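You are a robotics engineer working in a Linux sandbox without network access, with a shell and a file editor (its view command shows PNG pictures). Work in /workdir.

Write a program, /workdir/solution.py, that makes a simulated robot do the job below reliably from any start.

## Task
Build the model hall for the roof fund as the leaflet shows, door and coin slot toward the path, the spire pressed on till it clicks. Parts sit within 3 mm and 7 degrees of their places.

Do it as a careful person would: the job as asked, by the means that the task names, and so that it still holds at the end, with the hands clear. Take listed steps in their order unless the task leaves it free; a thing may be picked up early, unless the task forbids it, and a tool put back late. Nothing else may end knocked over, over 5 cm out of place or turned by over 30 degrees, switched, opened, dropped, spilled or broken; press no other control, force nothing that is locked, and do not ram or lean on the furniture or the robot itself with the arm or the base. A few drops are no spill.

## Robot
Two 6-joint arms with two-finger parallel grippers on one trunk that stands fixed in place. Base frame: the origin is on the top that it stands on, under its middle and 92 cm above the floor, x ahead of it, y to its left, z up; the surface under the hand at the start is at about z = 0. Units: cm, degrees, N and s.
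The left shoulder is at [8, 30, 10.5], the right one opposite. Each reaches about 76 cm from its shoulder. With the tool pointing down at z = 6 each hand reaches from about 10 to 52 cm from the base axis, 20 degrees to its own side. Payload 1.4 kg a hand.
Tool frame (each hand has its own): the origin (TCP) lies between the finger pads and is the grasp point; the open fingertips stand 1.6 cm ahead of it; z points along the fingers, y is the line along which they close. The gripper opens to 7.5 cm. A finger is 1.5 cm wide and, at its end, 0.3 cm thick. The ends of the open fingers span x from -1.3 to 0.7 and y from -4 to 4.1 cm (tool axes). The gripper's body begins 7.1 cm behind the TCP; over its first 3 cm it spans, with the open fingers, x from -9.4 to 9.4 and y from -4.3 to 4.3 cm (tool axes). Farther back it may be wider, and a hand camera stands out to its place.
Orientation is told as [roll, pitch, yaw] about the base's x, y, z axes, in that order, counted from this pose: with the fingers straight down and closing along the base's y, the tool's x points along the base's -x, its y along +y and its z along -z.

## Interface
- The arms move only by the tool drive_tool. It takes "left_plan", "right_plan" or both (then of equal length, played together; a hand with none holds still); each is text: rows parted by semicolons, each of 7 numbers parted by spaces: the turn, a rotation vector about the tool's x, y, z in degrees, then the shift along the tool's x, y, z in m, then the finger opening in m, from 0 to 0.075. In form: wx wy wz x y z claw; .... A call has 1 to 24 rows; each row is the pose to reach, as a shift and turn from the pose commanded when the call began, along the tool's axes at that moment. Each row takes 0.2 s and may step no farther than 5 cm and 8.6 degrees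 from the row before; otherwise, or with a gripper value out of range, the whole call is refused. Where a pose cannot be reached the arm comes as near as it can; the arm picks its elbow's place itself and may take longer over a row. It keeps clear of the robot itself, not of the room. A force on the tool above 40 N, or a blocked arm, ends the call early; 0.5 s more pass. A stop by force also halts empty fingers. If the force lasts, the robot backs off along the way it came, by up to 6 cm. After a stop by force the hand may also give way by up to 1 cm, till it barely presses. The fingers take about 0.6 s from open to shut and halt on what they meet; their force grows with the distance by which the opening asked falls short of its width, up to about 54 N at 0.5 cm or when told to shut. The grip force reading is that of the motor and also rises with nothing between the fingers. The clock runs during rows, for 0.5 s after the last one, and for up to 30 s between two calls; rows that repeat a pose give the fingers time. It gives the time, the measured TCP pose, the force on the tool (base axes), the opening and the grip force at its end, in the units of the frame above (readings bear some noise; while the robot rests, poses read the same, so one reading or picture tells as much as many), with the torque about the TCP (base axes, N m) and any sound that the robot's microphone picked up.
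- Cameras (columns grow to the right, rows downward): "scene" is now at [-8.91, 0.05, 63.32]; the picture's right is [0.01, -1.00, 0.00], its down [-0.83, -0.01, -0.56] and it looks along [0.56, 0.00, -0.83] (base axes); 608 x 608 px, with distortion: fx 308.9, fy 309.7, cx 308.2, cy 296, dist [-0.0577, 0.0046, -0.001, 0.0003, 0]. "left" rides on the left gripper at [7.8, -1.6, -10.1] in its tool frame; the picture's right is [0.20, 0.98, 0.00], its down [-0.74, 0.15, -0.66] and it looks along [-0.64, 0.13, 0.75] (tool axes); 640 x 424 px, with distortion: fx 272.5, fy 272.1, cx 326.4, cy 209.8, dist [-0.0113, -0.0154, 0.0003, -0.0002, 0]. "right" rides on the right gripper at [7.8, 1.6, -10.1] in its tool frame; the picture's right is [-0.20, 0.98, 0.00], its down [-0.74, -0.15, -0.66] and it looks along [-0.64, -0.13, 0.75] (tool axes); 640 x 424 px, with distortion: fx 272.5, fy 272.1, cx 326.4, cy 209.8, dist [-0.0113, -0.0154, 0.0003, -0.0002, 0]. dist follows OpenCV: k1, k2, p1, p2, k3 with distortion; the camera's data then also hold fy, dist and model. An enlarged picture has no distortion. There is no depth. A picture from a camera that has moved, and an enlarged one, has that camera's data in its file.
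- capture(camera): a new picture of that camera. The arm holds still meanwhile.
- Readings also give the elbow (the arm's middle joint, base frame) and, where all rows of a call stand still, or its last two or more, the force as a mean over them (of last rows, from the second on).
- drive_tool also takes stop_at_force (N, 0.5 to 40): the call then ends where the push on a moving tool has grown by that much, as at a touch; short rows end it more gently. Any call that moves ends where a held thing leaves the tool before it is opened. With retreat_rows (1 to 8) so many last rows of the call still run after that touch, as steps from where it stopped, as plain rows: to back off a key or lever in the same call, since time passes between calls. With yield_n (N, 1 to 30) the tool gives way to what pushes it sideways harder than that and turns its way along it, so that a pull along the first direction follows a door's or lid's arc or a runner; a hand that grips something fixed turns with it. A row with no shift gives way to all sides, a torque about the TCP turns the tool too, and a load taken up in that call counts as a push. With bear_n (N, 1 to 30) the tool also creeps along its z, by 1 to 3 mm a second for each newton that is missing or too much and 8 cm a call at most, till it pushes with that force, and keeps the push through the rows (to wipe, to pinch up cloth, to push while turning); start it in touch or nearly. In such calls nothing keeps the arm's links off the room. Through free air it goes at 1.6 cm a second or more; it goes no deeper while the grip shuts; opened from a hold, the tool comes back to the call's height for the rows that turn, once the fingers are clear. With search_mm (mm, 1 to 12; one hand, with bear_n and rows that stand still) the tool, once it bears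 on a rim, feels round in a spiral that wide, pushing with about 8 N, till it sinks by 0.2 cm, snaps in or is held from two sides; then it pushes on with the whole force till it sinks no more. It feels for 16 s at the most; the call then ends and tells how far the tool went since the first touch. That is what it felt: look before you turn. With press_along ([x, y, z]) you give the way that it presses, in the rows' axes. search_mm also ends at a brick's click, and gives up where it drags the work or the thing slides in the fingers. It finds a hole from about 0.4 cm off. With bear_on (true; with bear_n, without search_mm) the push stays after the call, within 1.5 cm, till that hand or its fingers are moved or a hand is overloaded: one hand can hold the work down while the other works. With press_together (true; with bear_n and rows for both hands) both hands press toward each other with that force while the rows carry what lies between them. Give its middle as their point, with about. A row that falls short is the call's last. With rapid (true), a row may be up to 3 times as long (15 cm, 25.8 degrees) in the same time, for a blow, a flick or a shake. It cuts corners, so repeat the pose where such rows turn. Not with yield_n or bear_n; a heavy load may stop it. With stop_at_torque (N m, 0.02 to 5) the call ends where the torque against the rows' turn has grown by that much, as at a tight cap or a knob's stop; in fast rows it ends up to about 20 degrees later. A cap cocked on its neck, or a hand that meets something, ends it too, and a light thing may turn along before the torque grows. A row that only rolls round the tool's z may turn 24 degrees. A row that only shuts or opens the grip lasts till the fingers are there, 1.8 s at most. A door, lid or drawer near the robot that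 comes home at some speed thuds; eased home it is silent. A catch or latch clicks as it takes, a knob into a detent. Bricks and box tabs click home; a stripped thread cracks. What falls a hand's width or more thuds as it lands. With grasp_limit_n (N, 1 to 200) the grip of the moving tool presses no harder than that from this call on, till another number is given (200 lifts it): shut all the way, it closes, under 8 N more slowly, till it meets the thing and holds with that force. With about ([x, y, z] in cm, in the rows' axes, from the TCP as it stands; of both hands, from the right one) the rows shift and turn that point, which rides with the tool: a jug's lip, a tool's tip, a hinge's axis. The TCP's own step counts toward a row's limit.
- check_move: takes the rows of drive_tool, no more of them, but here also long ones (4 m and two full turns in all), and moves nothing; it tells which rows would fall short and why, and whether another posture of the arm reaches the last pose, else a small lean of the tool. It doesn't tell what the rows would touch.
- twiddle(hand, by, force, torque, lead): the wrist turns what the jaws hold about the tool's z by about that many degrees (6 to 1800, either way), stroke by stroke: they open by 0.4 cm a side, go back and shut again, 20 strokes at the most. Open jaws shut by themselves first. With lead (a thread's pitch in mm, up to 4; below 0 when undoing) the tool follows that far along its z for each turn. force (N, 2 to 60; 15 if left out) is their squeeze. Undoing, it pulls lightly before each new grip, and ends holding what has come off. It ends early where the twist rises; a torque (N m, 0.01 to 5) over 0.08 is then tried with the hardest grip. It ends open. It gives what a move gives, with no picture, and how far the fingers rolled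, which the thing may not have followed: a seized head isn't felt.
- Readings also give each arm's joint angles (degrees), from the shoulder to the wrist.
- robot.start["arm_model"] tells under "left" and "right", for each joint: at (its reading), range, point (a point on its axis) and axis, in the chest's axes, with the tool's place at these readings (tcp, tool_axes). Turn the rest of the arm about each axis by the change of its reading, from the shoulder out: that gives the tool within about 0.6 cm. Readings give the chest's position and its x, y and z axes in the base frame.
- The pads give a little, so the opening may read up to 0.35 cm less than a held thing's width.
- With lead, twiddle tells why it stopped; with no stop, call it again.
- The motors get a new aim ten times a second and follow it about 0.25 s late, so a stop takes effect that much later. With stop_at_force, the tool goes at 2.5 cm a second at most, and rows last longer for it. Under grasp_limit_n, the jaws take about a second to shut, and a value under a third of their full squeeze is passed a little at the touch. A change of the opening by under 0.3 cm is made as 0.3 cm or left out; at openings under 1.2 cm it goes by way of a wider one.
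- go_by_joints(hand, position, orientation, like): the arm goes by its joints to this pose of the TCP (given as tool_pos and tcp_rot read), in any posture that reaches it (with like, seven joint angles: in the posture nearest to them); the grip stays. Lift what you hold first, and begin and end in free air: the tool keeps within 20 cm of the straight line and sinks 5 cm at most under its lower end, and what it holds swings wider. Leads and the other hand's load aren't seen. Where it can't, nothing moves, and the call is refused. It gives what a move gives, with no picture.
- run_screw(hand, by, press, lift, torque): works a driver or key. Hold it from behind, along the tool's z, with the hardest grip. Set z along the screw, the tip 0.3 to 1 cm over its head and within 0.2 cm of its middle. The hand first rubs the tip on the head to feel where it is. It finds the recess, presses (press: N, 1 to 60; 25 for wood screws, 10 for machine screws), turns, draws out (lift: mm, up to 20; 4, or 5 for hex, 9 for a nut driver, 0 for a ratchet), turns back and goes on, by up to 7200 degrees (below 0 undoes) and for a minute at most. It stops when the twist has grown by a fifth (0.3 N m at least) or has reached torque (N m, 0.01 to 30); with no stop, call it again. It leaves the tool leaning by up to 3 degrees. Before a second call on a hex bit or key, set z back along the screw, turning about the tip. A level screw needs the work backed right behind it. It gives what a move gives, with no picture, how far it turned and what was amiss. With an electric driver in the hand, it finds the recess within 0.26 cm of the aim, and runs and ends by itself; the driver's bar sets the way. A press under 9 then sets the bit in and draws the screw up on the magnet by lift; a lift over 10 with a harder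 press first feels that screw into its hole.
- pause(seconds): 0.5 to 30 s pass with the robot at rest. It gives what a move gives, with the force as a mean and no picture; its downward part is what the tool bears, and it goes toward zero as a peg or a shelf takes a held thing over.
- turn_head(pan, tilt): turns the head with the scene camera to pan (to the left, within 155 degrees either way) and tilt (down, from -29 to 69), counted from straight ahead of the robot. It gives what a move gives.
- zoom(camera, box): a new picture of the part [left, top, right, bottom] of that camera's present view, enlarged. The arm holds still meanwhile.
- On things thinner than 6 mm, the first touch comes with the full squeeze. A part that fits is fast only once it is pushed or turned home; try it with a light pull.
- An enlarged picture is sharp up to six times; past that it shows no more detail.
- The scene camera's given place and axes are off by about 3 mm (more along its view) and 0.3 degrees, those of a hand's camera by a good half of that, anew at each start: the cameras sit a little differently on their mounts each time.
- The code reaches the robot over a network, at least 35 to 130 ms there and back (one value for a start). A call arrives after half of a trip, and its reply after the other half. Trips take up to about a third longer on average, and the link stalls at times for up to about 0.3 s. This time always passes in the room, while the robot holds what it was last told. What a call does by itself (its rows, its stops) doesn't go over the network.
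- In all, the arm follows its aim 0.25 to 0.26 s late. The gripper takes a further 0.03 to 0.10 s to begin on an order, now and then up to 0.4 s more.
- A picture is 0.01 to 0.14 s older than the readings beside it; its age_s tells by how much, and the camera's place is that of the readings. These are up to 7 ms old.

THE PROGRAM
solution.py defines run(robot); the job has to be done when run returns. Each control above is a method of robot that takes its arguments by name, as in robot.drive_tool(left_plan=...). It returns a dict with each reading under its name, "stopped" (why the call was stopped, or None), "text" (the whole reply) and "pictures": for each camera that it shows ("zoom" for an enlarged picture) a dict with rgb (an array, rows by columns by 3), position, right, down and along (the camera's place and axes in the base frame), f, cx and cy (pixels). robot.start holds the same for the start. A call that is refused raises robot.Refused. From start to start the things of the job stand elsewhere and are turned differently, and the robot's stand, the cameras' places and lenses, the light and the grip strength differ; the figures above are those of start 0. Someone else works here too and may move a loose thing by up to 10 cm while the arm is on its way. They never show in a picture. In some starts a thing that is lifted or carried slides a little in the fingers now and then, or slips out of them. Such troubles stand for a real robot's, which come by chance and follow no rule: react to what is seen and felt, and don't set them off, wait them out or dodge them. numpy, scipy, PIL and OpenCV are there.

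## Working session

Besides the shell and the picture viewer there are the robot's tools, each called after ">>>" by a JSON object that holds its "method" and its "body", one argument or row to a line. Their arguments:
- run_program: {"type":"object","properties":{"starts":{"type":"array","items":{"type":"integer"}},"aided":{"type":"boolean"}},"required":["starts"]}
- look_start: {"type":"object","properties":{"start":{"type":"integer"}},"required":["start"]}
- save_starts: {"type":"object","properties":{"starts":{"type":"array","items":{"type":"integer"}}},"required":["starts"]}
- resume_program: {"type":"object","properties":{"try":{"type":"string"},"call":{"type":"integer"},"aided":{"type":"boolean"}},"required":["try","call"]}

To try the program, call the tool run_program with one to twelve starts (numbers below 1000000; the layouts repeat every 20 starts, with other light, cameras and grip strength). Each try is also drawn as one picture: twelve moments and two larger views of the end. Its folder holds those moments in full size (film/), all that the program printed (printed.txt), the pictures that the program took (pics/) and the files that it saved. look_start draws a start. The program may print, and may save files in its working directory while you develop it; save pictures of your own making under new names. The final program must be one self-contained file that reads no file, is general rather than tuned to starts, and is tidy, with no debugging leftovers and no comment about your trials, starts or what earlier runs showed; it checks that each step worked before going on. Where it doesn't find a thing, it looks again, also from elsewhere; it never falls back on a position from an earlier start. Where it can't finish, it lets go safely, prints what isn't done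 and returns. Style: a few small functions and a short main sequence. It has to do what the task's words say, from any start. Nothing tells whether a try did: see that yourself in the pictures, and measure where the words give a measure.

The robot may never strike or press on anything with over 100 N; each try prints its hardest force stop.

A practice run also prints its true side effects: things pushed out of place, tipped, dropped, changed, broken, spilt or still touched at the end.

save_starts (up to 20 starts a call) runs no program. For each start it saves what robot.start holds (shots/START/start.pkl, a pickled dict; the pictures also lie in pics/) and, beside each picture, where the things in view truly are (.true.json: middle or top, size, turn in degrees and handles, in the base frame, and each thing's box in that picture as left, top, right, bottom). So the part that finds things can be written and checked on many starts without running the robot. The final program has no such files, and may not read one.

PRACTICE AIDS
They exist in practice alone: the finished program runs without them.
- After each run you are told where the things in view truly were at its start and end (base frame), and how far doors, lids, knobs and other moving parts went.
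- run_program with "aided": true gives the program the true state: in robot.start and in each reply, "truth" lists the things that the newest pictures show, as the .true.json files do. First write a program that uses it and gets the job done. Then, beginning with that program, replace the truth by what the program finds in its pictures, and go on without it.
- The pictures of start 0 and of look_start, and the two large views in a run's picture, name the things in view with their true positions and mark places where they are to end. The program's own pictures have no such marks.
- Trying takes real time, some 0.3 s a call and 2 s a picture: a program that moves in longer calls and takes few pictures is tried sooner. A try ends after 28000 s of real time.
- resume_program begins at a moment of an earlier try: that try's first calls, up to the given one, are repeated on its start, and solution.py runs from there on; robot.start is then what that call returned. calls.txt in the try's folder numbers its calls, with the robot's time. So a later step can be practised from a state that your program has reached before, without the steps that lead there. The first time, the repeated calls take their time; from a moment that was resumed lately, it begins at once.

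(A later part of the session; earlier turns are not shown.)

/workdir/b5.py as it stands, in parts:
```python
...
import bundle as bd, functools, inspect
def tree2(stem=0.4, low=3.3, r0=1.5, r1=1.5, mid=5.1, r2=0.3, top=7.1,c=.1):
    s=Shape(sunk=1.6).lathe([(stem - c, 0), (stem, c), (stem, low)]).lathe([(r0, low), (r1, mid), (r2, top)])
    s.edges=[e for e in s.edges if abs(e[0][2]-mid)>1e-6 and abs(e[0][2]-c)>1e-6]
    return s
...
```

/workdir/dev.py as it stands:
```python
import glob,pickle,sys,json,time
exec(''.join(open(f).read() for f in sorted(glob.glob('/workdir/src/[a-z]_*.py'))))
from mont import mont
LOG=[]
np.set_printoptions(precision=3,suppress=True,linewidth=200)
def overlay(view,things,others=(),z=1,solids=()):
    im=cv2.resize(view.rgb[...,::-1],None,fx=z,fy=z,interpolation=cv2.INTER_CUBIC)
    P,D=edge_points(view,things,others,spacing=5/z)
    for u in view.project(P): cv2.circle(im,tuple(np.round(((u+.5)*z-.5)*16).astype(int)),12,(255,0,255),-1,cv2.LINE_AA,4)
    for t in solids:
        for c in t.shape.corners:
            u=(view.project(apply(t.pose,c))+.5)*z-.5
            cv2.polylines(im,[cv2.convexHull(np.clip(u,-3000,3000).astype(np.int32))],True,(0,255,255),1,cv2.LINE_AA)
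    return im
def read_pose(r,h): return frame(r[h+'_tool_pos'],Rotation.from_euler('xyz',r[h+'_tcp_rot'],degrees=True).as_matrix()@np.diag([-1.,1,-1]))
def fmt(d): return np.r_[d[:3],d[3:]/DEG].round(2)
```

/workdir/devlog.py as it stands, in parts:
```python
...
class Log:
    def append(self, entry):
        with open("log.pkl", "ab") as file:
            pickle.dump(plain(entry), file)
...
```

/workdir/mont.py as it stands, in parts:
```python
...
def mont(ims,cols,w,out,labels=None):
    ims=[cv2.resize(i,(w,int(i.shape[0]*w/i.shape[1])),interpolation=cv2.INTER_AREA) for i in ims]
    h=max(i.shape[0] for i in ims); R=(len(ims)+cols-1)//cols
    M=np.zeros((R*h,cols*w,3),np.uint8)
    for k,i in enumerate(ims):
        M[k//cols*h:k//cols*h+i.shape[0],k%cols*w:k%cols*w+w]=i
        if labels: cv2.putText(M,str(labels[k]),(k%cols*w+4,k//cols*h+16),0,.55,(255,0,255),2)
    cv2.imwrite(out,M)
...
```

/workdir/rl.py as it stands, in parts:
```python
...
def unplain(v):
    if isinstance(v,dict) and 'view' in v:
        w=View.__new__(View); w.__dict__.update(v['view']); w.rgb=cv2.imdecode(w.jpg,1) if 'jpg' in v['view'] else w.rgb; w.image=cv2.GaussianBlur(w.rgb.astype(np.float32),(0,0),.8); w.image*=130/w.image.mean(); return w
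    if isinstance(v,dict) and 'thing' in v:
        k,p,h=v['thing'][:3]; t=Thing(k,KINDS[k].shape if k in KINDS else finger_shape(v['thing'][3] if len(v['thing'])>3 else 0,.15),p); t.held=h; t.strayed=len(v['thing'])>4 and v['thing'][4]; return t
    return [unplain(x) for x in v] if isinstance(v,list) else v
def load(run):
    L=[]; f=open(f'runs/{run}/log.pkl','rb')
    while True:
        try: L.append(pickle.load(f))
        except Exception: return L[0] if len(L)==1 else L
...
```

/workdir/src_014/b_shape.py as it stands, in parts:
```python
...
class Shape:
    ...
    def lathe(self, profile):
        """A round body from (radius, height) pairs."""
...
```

View /workdir/pics/m.png

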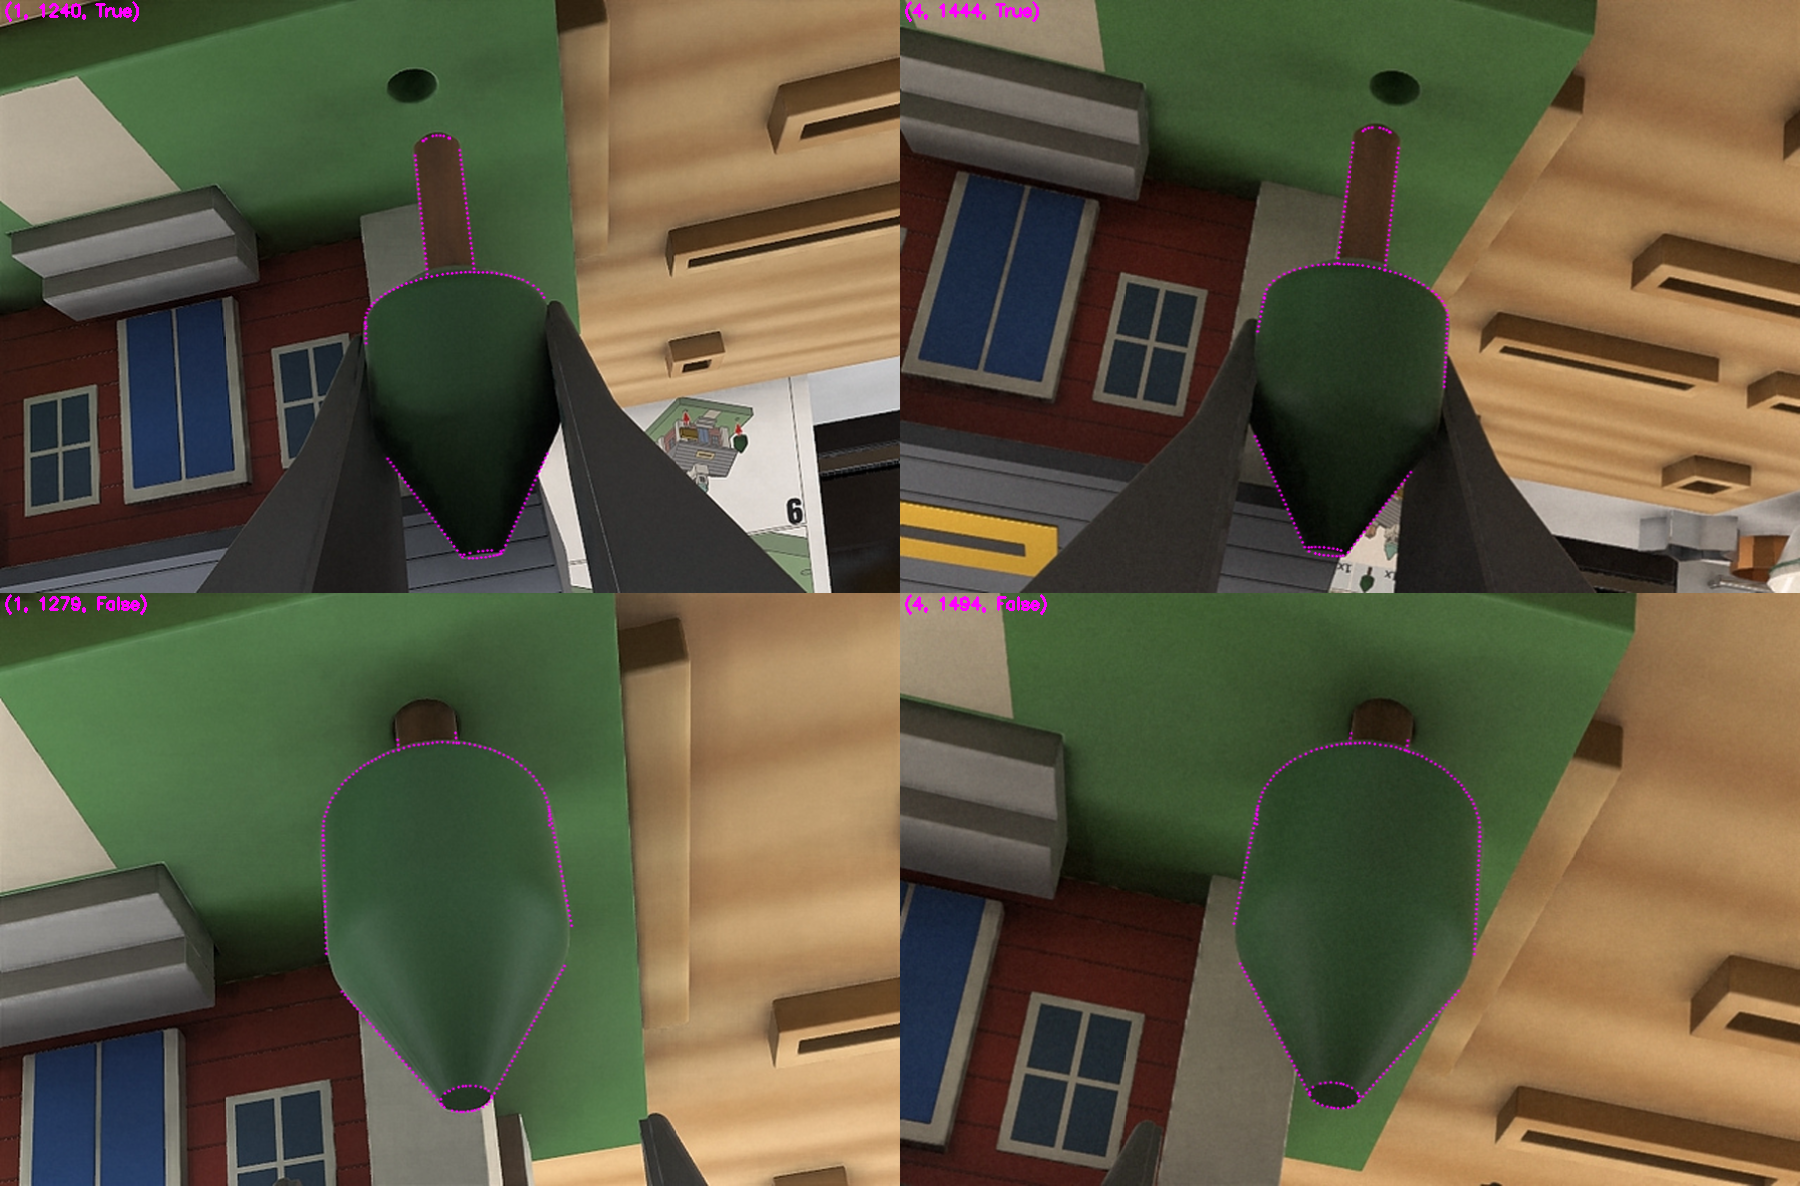

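```bash
cd /workdir; cat > /tmp/a.py <<'E'
from rl import *
ims=[]
for k,i,c in ((1,1240,(325,200)),(4,1444,(325,195)),(1,1279,(315,115)),(4,1494,(330,115))):
    L=load('015_start%d'%k); v=unplain(L[i][2]); im=v.rgb[...,::-1][c[1]-40:c[1]+60,c[0]-90:c[0]+90]
    ims.append(cv2.resize((255*(im/255.)**.6).astype(np.uint8),None,fx=5,fy=5,interpolation=cv2.INTER_CUBIC))
mont(ims,2,900,'pics/m.png')
E
python3 - < /tmp/a.py
```

```text
(no output)
```

View /workdir/pics/m.png

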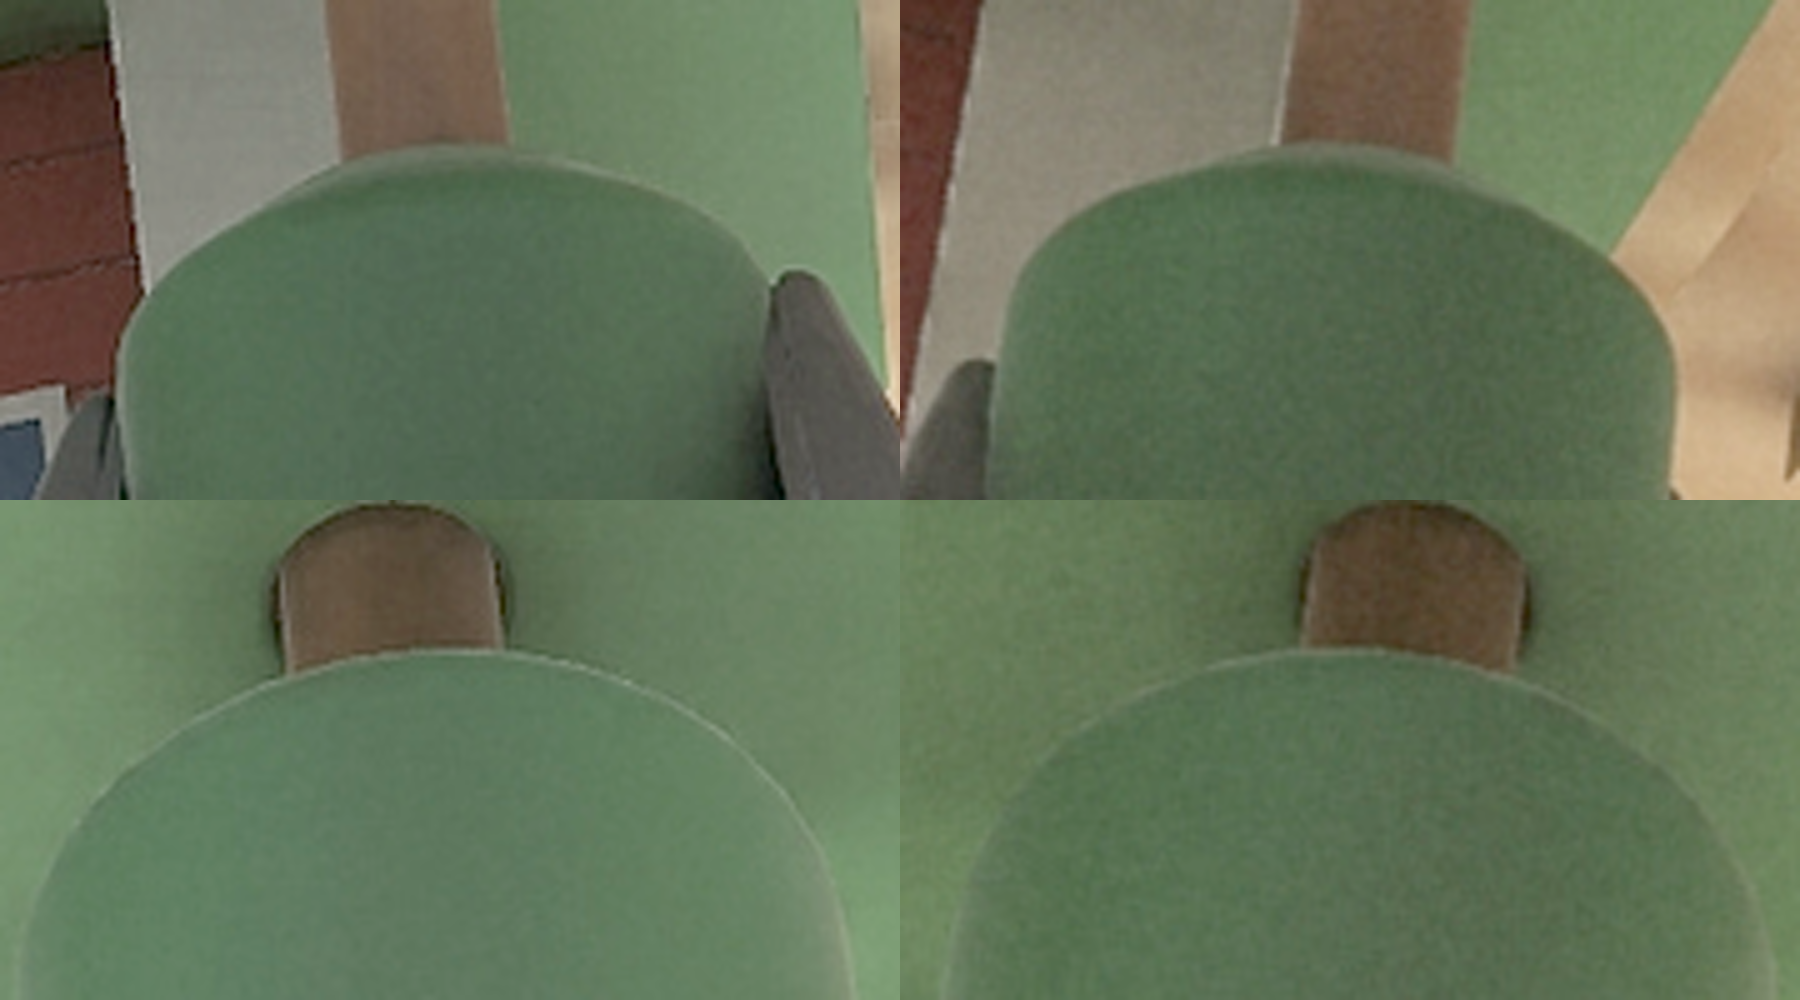

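```bash
cd /workdir; python3 - <<'E'
s=open('b5.py').read()
s=s.replace("def tree2(stem=0.4, low=3.3, r0=1.5, r1=1.5, mid=5.1, r2=0.3, top=7.1,c=.1):","def tree2(stem=0.4, low=3.4, r0=1.5, r1=1.5, mid=5.1, r2=0.3, top=7.1,c=.1,rc=1.2,zc=3.1):").replace("(stem, low)]).lathe([(r0, low)","(stem, zc)]).lathe([(rc,zc),(r0, low)").replace(" and abs(e[0][2]-c)>1e-6]","]")
open('b5.py','w').write(s)
E
for k in step tower chimney roof tree; do python3 b5.py $k x | head -4; done
```

```text
68 11
step 0.32 w=2.216 l=4.390 low=1.005 top=1.533 c=0.123
held False mean [ 0.    0.01  0.   -0.03  0.   -0.11] sd [0.01 0.01 0.01 0.05 0.12 0.19]
held True mean [ 0.06  0.02  0.05  0.02 -0.45 -0.01] sd [0.22 0.04 0.06 0.15 0.22 0.47]
40 8
tower 0.28 a=2.571 foot=1.051 top=3.803 peg=1.587 pin=0.401 tip=4.726 c=0.134 lw=1.413 l0=1.799 lp=0.398 lh=0.226
held False mean [ 0.01  0.01  0.   -0.06  0.15  0.04] sd [0.01 0.02 0.01 0.22 0.13 0.27]
held True mean [-0.02  0.03  0.02  0.07  0.19 -0.36] sd [0.02 0.04 0.02 0.58 0.14 0.19]
38 15
chimney 0.3 a=1.585 foot=1.039 top=3.607 peg=0.993 flue=0.931 c=0.118
held False mean [0.   0.   0.   0.   0.03 0.  ] sd [0.01 0.01 0.   0.06 0.06 0.29]
held True mean [-0.03  0.03 -0.    0.28  0.17  0.16] sd [0.04 0.03 0.02 0.46 0.36 0.16]
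99 14
roof 0.31 hw=5.611 hl=7.493 e0=0.839 e1=1.205 ridge=4.812 s=3.403 sh=1.669 top=6.410 cx=2.597 cy=-5.210 c=1.978 ch=1.068 ct=5.206 y0=-3.039 y1=-4.372 yl=4.435 px=6.520? py=9.000? pc=0.200?
held False mean [-0.    0.    0.   -0.02  0.04 -0.1 ] sd [0.02 0.02 0.01 0.17 0.19 0.31]
held True mean [ 0.01  0.   -0.02 -0.05  0.02  0.04] sd [0.01 0.01 0.   0.05 0.07 0.04]
25 15
tree 0.22 stem=0.384 low=3.241 r0=1.463 r1=1.500 mid=5.081 r2=0.296 top=7.101 c=0.016? rc=1.277? zc=3.090?
held False mean [-0.    0.   -0.   -0.02 -0.03 -0.  ] sd [0.   0.   0.   0.06 0.08 0.01]
held True mean [-0.06  0.    0.1  -0.3  -0.3   0.01] sd [0.02 0.02 0.03 0.62 0.39 0.02]
```

View /workdir/pics/m.png

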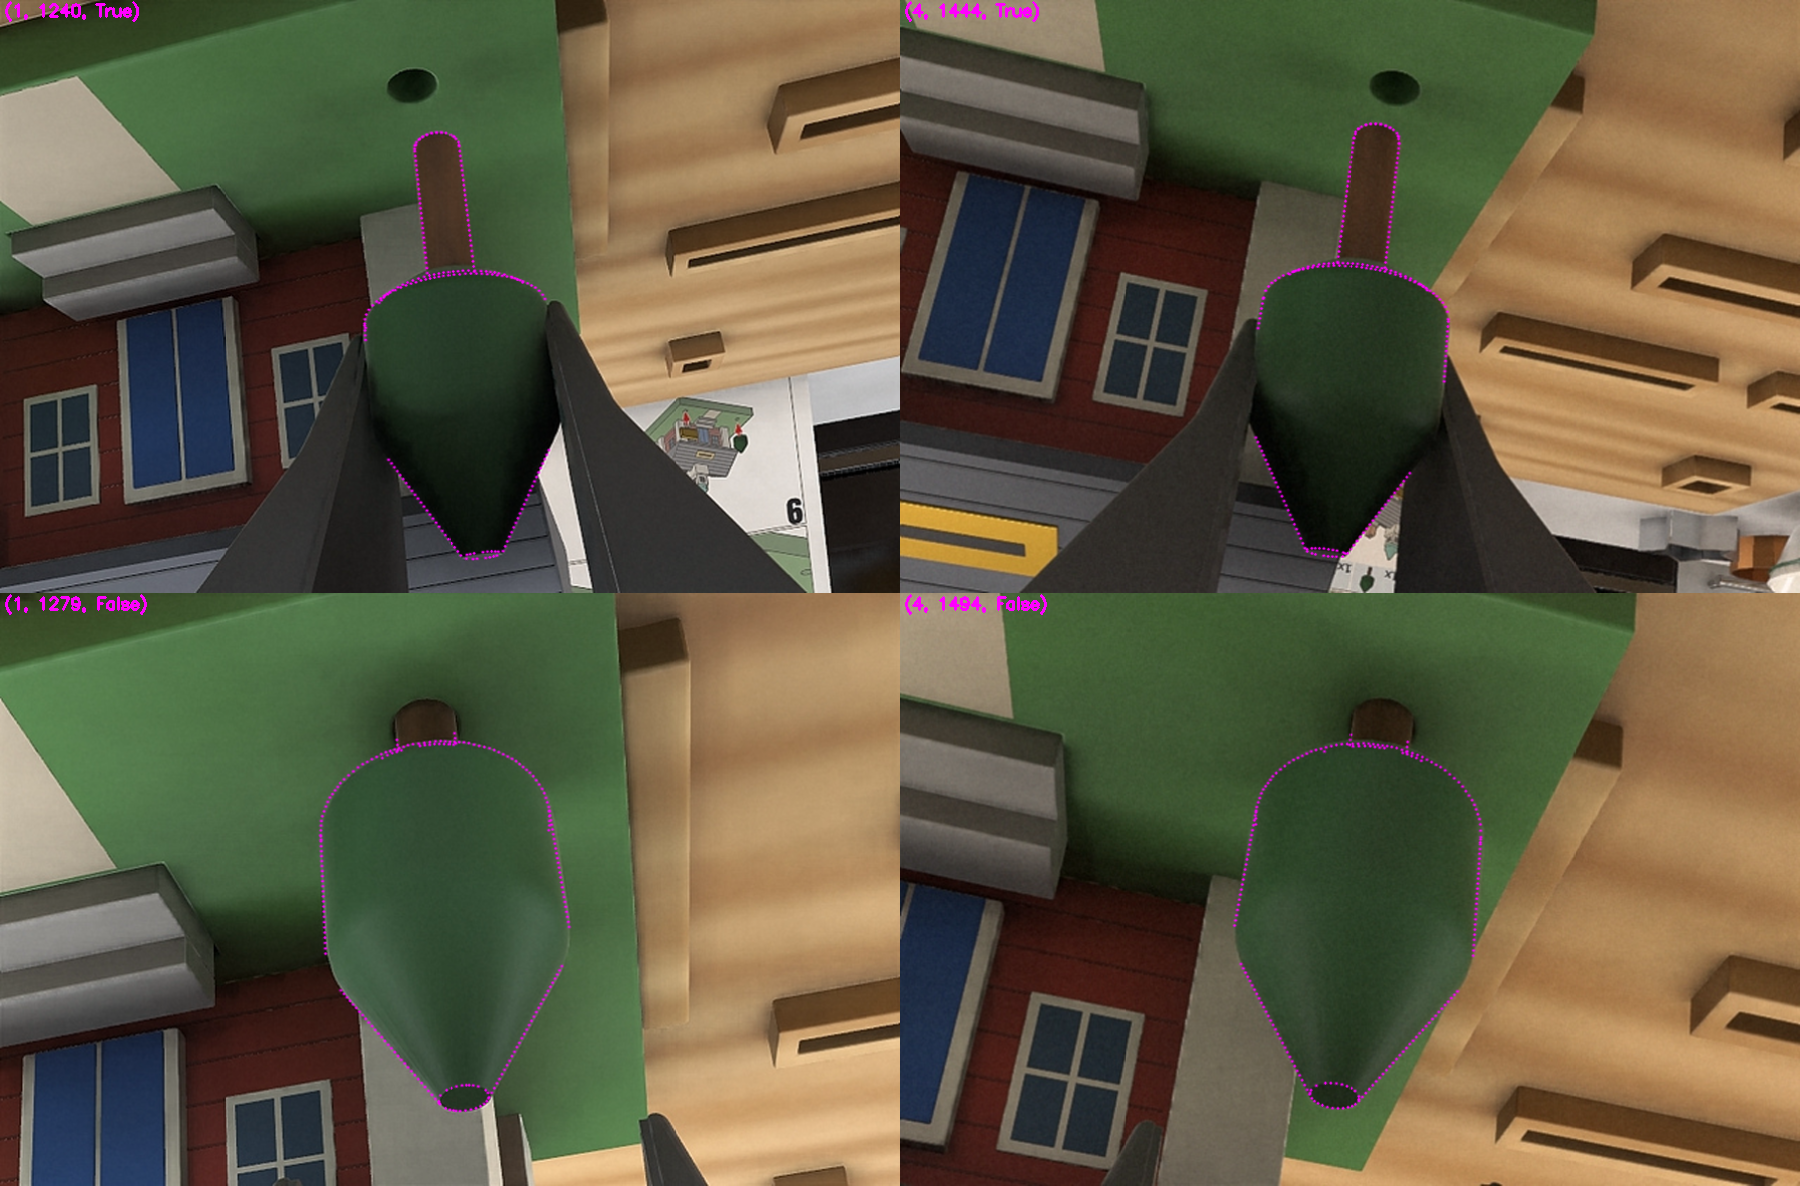

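```bash
cd /workdir; ls; cp -r src src_015 2>/dev/null; cat mk.sh; wc -l src/*; cat src/a_base.py src/b_shape.py src/c_parts.py
```

```text
an1.py
an2.py
an4.py
an5.py
an6.py
an7.py
an8.py
an9.py
b2.py
b3.py
b4.py
b5.py
bundle.py
dev.py
devlog.py
devrun.py
e1.py
e2.py
e3.py
ed.py
errs.pkl
errs14.pkl
exp2.py
exp3.py
exp4.py
exp5.py
exp6.py
exp7.py
fing.py
fitk.py
kin.py
meas.py
mk.sh
mont.py
o1.txt
o2.txt
pics
poses.pkl
rect.py
rl.py
runs
shots
sm.py
solution.py
src
src_014
start0
t1.py
t2.py
t3.py
t4.py
t5.py
t6.py
tab.py
tfind.py
tplan.py
v.py
#!/bin/bash
cd /workdir; (cat src/[a-z]_*.py devlog.py devrun.py; echo "PARTS = ${1:-dict()}") > solution.py; python3 -c "import ast;ast.parse(open('solution.py').read())"; python3 -m pyflakes solution.py 2>/dev/null | head
   61 src/a_base.py
   98 src/b_shape.py
  109 src/c_parts.py
  240 src/d_vision.py
  250 src/e_arm.py
  134 src/f_find.py
  262 src/g_site.py
   54 src/h_work.py
  202 src/i_place.py
  114 src/j_main.py
 1524 total
"""Builds the model hall: finds each part, aligns it by the hand camera, and sets it in."""
import itertools
import re

import cv2
import numpy as np
from scipy.spatial import ConvexHull, cKDTree
from scipy.spatial.transform import Rotation

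DEG = np.pi / 180
inv = np.linalg.inv
norm = np.linalg.norm


class Trouble(Exception):
    """A step that did not work."""


class Stopped(Trouble):
    """A move that the robot ended early."""


# ---------------------------------------------------------------- poses (4 x 4, cm)

def frame(place=(0, 0, 0), turn=np.eye(3)):
    pose = np.eye(4)
    pose[:3, :3], pose[:3, 3] = turn, place
    return pose


def rot(vector):
    return cv2.Rodrigues(np.array(vector, float))[0]


def upright(x, y, z, yaw=0.0):
    return frame((x, y, z), rot((0, 0, yaw * DEG)))


def raised(pose, height):
    return frame((0, 0, height)) @ pose


def apply(pose, points):
    return np.asarray(points, float) @ pose[:3, :3].T + pose[:3, 3]


def twist(step, centre):
    """The motion that turns by step[3:] about centre and shifts by step[:3]."""
    turn = rot(step[3:])
    return frame(centre - turn @ centre + step[:3], turn)


def offset(pose, goal):
    """Shift and rotation vector, in base axes, that lead from pose to goal."""
    turn = Rotation.from_matrix(goal[:3, :3] @ pose[:3, :3].T).as_rotvec()
    return np.concatenate([goal[:3, 3] - pose[:3, 3], turn])


def unit(vectors):
    return vectors / np.maximum(norm(vectors, axis=-1, keepdims=True), 1e-9)


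# ---------------------------------------------------------------- shapes

def rect(x, y, along_x, along_y):
    return [(x + i * along_x / 2, y + j * along_y / 2) for i, j in ((-1, -1), (1, -1), (1, 1), (-1, 1))]


def circle(x, y, radius, sides=20):
    return [(x + radius * np.cos(a), y + radius * np.sin(a)) for a in np.arange(sides) * 2 * np.pi / sides]


def level(outline, z):
    return [(x, y, z) for x, y in outline]


class Shape:
    """Edges to look for in pictures, and convex solids that hide things and stand in the way."""

    def __init__(self, sunk=0.0):
        self.edges, self.solids, self.cones, self.corners = [], [], [], []
        self.sunk = sunk

    @property
    def outline(self):
        return np.vstack(self.corners)

    def loop(self, points):
        self.edges += list(zip(points, points[1:] + points[:1]))
        return self

    def solid(self, points):
        self.solids.append(np.unique(ConvexHull(points).equations.round(5), axis=0))
        self.corners.append(np.array(points, float))
        return self

    def cage(self, one, other):
        self.edges += list(zip(one, other))
        return self.loop(one).loop(other)

    def block(self, one, other):
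        return self.cage(one, other).solid(one + other)

    def box(self, outline, low, high):
        return self.block(level(outline, low), level(outline, high))

    def peg(self, along_x, along_y, height, chamfer=0.1):
        """A box on the foot, with its lower edges cut."""
        tip, full = level(rect(0, 0, along_x - 2 * chamfer, along_y - 2 * chamfer), 0), rect(0, 0, along_x, along_y)
        return self.loop(tip).cage(level(full, chamfer), level(full, height)).solid(tip + level(full, chamfer) + level(full, height))

    def lathe(self, profile):
        """A round body from (radius, height) pairs."""
        for radius, z in profile:
            self.loop(level(circle(0, 0, radius * 1.004, 28), z))
        for (r0, z0), (r1, z1) in zip(profile, profile[1:]):
            self.cones.append((r0, z0, r1, z1))
            self.solid(level(circle(0, 0, r0, 14), z0) + level(circle(0, 0, r1, 14), z1))
        return self

    def lines(self, eye):
        """The edges, with the outlines that round bodies have when seen from eye."""
        lines = list(self.edges)
        for r0, z0, r1, z1 in self.cones:
            reach = (r0 + (r1 - r0) * (eye[2] - z0) / (z1 - z0)) / norm(eye[:2])
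            for side in (-1, 1):
                a = np.arctan2(eye[1], eye[0]) + side * np.arccos(np.clip(reach, -1, 1))
                tall = abs(reach) < 1
                lines.append([(r * np.cos(a), r * np.sin(a), z) for r, z in ((r0, z0), (r1, z1) if tall else (r0, z0))])
        return np.array(lines, float).reshape(-1, 2, 3)


class Thing:
    def __init__(self, kind, shape, pose):
        self.kind, self.shape, self.pose = kind, shape, pose
        self.held, self.strayed = False, False

    @property
    def outline(self):
        return apply(self.pose, self.shape.outline)


def hidden(points, eye, things):
    """Which points the things hide from the eye."""
    covered = np.zeros(len(points), bool)
    for thing in things:
        back = inv(thing.pose)
        start, end = apply(back, points), apply(back, eye)
        for planes in thing.shape.solids:
            here = start @ planes[:, :3].T + planes[:, 3] + 0.012
            there = planes[:, :3] @ end + planes[:, 3] + 0.012
            near = np.flatnonzero(~((here > 0) & (there > 0)).any(1))
            here = here[near]
            cross = here / np.where(here == there, 1e-9, here - there)
            enter = np.where(here > 0, cross, 0).max(1)
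            leave = np.where(there > 0, cross, 1).min(1)
            covered[near[leave > enter]] = True
    return covered


# ---------------------------------------------------------------- the kit (cm; z up from each part's foot)

HOUSE_X, POST_X, POST_Y = 2.5, 3.6, 5.5


def plate_shape(hole=1.15, px=3.6, py=5.5, hx=2.5, rx=-3.05, rw=2.45, rl=4.56, sx=-5.6, sy=6.6, sh=0.873, th=0.44, p0=-4.28, p1=-7.73, pw=3.22):
    shape = Shape(sunk=0.8).box(rect(0, 0, 15.6, 18.4), 0, 2)
    for x, y in rect(hx, 0, 2 * px, 2 * py):
        shape.loop(level(rect(x, y, hole, hole), 2))
    for outline in (rect(rx, 0, rw, rl), rect((p0 + p1) / 2, 0, p0 - p1, pw), rect(sx, -sy, sh, sh), circle(sx, sy, th)):
        shape.loop(level(outline, 2))
    return shape


def post_shape(a=0.893, g=0.307, d=0.396, peg=1.08, foot=1.4, top=8.0, c=0.12):
    outline = [(-a, -a), (-g, -a), (-g, -d), (g, -d), (g, -a), (a, -a), (a, -g), (d, -g), (d, g), (a, g), (a, a), (-a, a)]
    shape = Shape(sunk=foot + 0.1).cage(level(outline, foot), level(outline, top)).peg(peg, peg, foot, c)
    for x0, x1, y0, y1 in ((-a, -g, -a, a), (-a, a, g, a), (-a, d, -d, a), (g, a, -a, -g)):
        shape.solid(list(itertools.product((x0, x1), (y0, y1), (foot, top))))
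    return shape


def wall_shape(length, windows, door=False, t=0.49, h=6.49, w0=2.38, w1=5.17, ww=1.81, wx=0.28, dw=2.8, d0=1.0, dh=5.04, dx=0.525, c=0.1, wy=3.0, dl=0.0):
    shape = Shape(sunk=1.0).peg(t, length + dl, h, c)
    for x, y in itertools.product((-wx, wx), windows):
        shape.loop([(x, u, v) for u, v in rect(y * wy, (w0 + w1) / 2, ww, w1 - w0)])
    if door:
        shape.box(rect(-(dx + t / 2) / 2, 0, dx - t / 2, dw), d0, dh)
    return shape


def roof_shape(hw=5.6, hl=7.49, e0=0.8, e1=1.2, ridge=4.79, s=3.39, sh=1.67, top=6.39, cx=2.6, cy=-5.2, c=1.98, ch=1.08, ct=5.2,
               y0=-3.02, y1=-4.4, yl=4.42, px=6.52, py=9.0, pc=0.2):
    gable = [(-hw, e0), (hw, e0), (hw, e1), (0, ridge), (-hw, e1)]
    on_slope = lambda outline: [(x, y, ridge - abs(x) * (ridge - e1) / hw + 0.02) for x, y in outline]
    shape = Shape(sunk=0.5).block(*([(x, y, z) for x, z in gable] for y in (-hl, hl))).peg(px, py, e0, pc)
    for x, y, outer, inner, z in ((0, 0, s, sh, top), (cx, cy, c, ch, ct)):
        foot = rect(x, y, outer, outer)
        shape.box(foot, 2, z).loop(level(rect(x, y, inner, inner), z))
        shape.loop(on_slope([foot[0], (x, foot[0][1]), foot[1], foot[2], (x, foot[2][1]), foot[3]]))
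    return shape.loop(on_slope(rect((y0 + y1) / 2, 0, y0 - y1, yl)))


def tower_shape(a=2.59, foot=1.0, top=3.8, peg=1.6, pin=0.4, tip=4.77, c=0.12, lw=1.41, l0=1.81, lp=0.4, lh=0.21):
    shape = Shape(sunk=foot + 0.1).peg(peg, peg, foot, c).box(rect(0, 0, a, a), foot, top)
    for yaw, k in itertools.product((0, 90, 180, 270), range(4)):
        shape.loop(apply(upright(0, 0, 0, yaw), [(a / 2 + 0.02, y, z) for y, z in rect(0, l0 + k * lp, lw, lh)]).tolist())
    return shape.lathe([(pin, top), (pin, tip - 0.12), (pin - 0.12, tip)])


def chimney_shape(a=1.59, foot=1.0, top=3.6, peg=1.0, flue=0.92, c=0.12):
    shape = Shape(sunk=foot + 0.1).peg(peg, peg, foot, c).box(rect(0, 0, a, a), foot, top)
    return shape.loop(level(rect(0, 0, flue, flue), top))


def step_shape(w=2.2, l=4.4, low=1.05, top=1.6, x=-0.05, c=0.17):
    return Shape().peg(w, l, low, c).box(rect((x + w / 2) / 2, 0, w / 2 - x, l), low, top)


def sign_shape(t=0.77, l=4.0, low=3.1, top=5.3, stem=0.79, c=0.12):
    return Shape(sunk=1.6).peg(stem, stem, low, c).box(rect(0, 0, t, l), low, top)


def tree_shape(stem=0.4, low=3.3, r0=1.5, r1=1.52, mid=5.13, r2=0.3, top=7.16):
    return Shape(sunk=1.6).lathe([(stem - 0.1, 0), (stem, 0.1), (stem, low)]).lathe([(r0, low), (r1, mid), (r2, top)])


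def spire_shape(r=1.6, low=1.0, r1=1.48, tip=0.17, top=4.0):
    return Shape().lathe([(r, 0), (r, low)]).lathe([(r1, low), (tip, top)])


# a finger's sections: the place along the tool's z, its ends in x, and its thickness
FINGER = np.array([(-6.8, -9.3, 1.0, 2.4), (-4.7, -6.5, 0.9, 1.7), (-1.5, -3.5, 0.7, 0.8), (1.7, -0.5, 0.5, 0.25)])


def finger_shape(width, grow=0.0):
    shape = Shape()
    for side, k in itertools.product((-1, 1), range(len(FINGER) - 1)):
        shape.solid([(x, side * (width / 2 + y), z + grow) for z, far, near, thick in FINGER[k:k + 2]
                     for x in (far - grow, near + grow) for y in (-grow, thick + grow)])
    return shape.solid(list(itertools.product((-9.3, 1.8), (-5.5, 5.5), (-10, -6.8))))


class Kind:
    """period: the turn after which the part looks the same; grips: (the fingers' closing direction as a
    turn from the part's y, the width there, the middle of the pads)."""

    def __init__(self, shape, colour, period, grips, lean=0.3):
        self.shape, self.colour, self.period = shape, colour, period
        self.grips = [(turn + half, width, np.array(pad)) for turns, width, pad in grips for turn in turns for half in (0, 180)]
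        self.standing = np.array([0.5, 0.5, 0.02, 0.3 * DEG, lean * DEG, 10 * DEG])


ROUND = range(0, 180, 30)
KINDS = {
    "plate": Kind(plate_shape(), "lawn", 360, []),
    "roof": Kind(roof_shape(), "slate", 360, [([90], 3.4, (0, 0, 5.3)), ([0], 3.4, (0, 0, 6.1))]),
    "long wall": Kind(wall_shape(10.1, (-1, 0, 1), wy=2.85), "red", 180, [([90], 0.5, (0, 0, 5.4))], lean=2),
    "door wall": Kind(wall_shape(10.1, (-1, 1), True, wy=3.0), "red", 360, [([90], 0.8, (-0.14, 0, 5.0))], lean=3),
    "short wall": Kind(wall_shape(6.3, (0,)), "red", 180, [([90], 0.5, (0, 0, 5.4))], lean=2),
    "post": Kind(post_shape(), "white", 360, [([0, 90], 1.8, (0, 0, 5.6))]),
    "tower": Kind(tower_shape(), "white", 90, [([0, 90], 2.6, (0, 0, 2.8))]),
    "step": Kind(step_shape(), "grey", 360, [([0], 4.4, (-0.15, 0, 1.85)), ([90], 2.2, (0, 0, 1.45))]),
    "chimney": Kind(chimney_shape(), "orange", 90, [([0, 90], 1.6, (0, 0, 2.8))]),
    "spire": Kind(spire_shape(), "teal", 1, [(ROUND, 3.2, (0, 0, 1.3))]),
    "tree": Kind(tree_shape(), "leaf", 1, [(ROUND, 3.0, (0, 0, 4.5))]),
    "sign": Kind(sign_shape(), "yellow", 360, [([0], 4.0, (0, 0, 4.5)), ([90], 0.8, (0, 0, 4.5))]),
}
```

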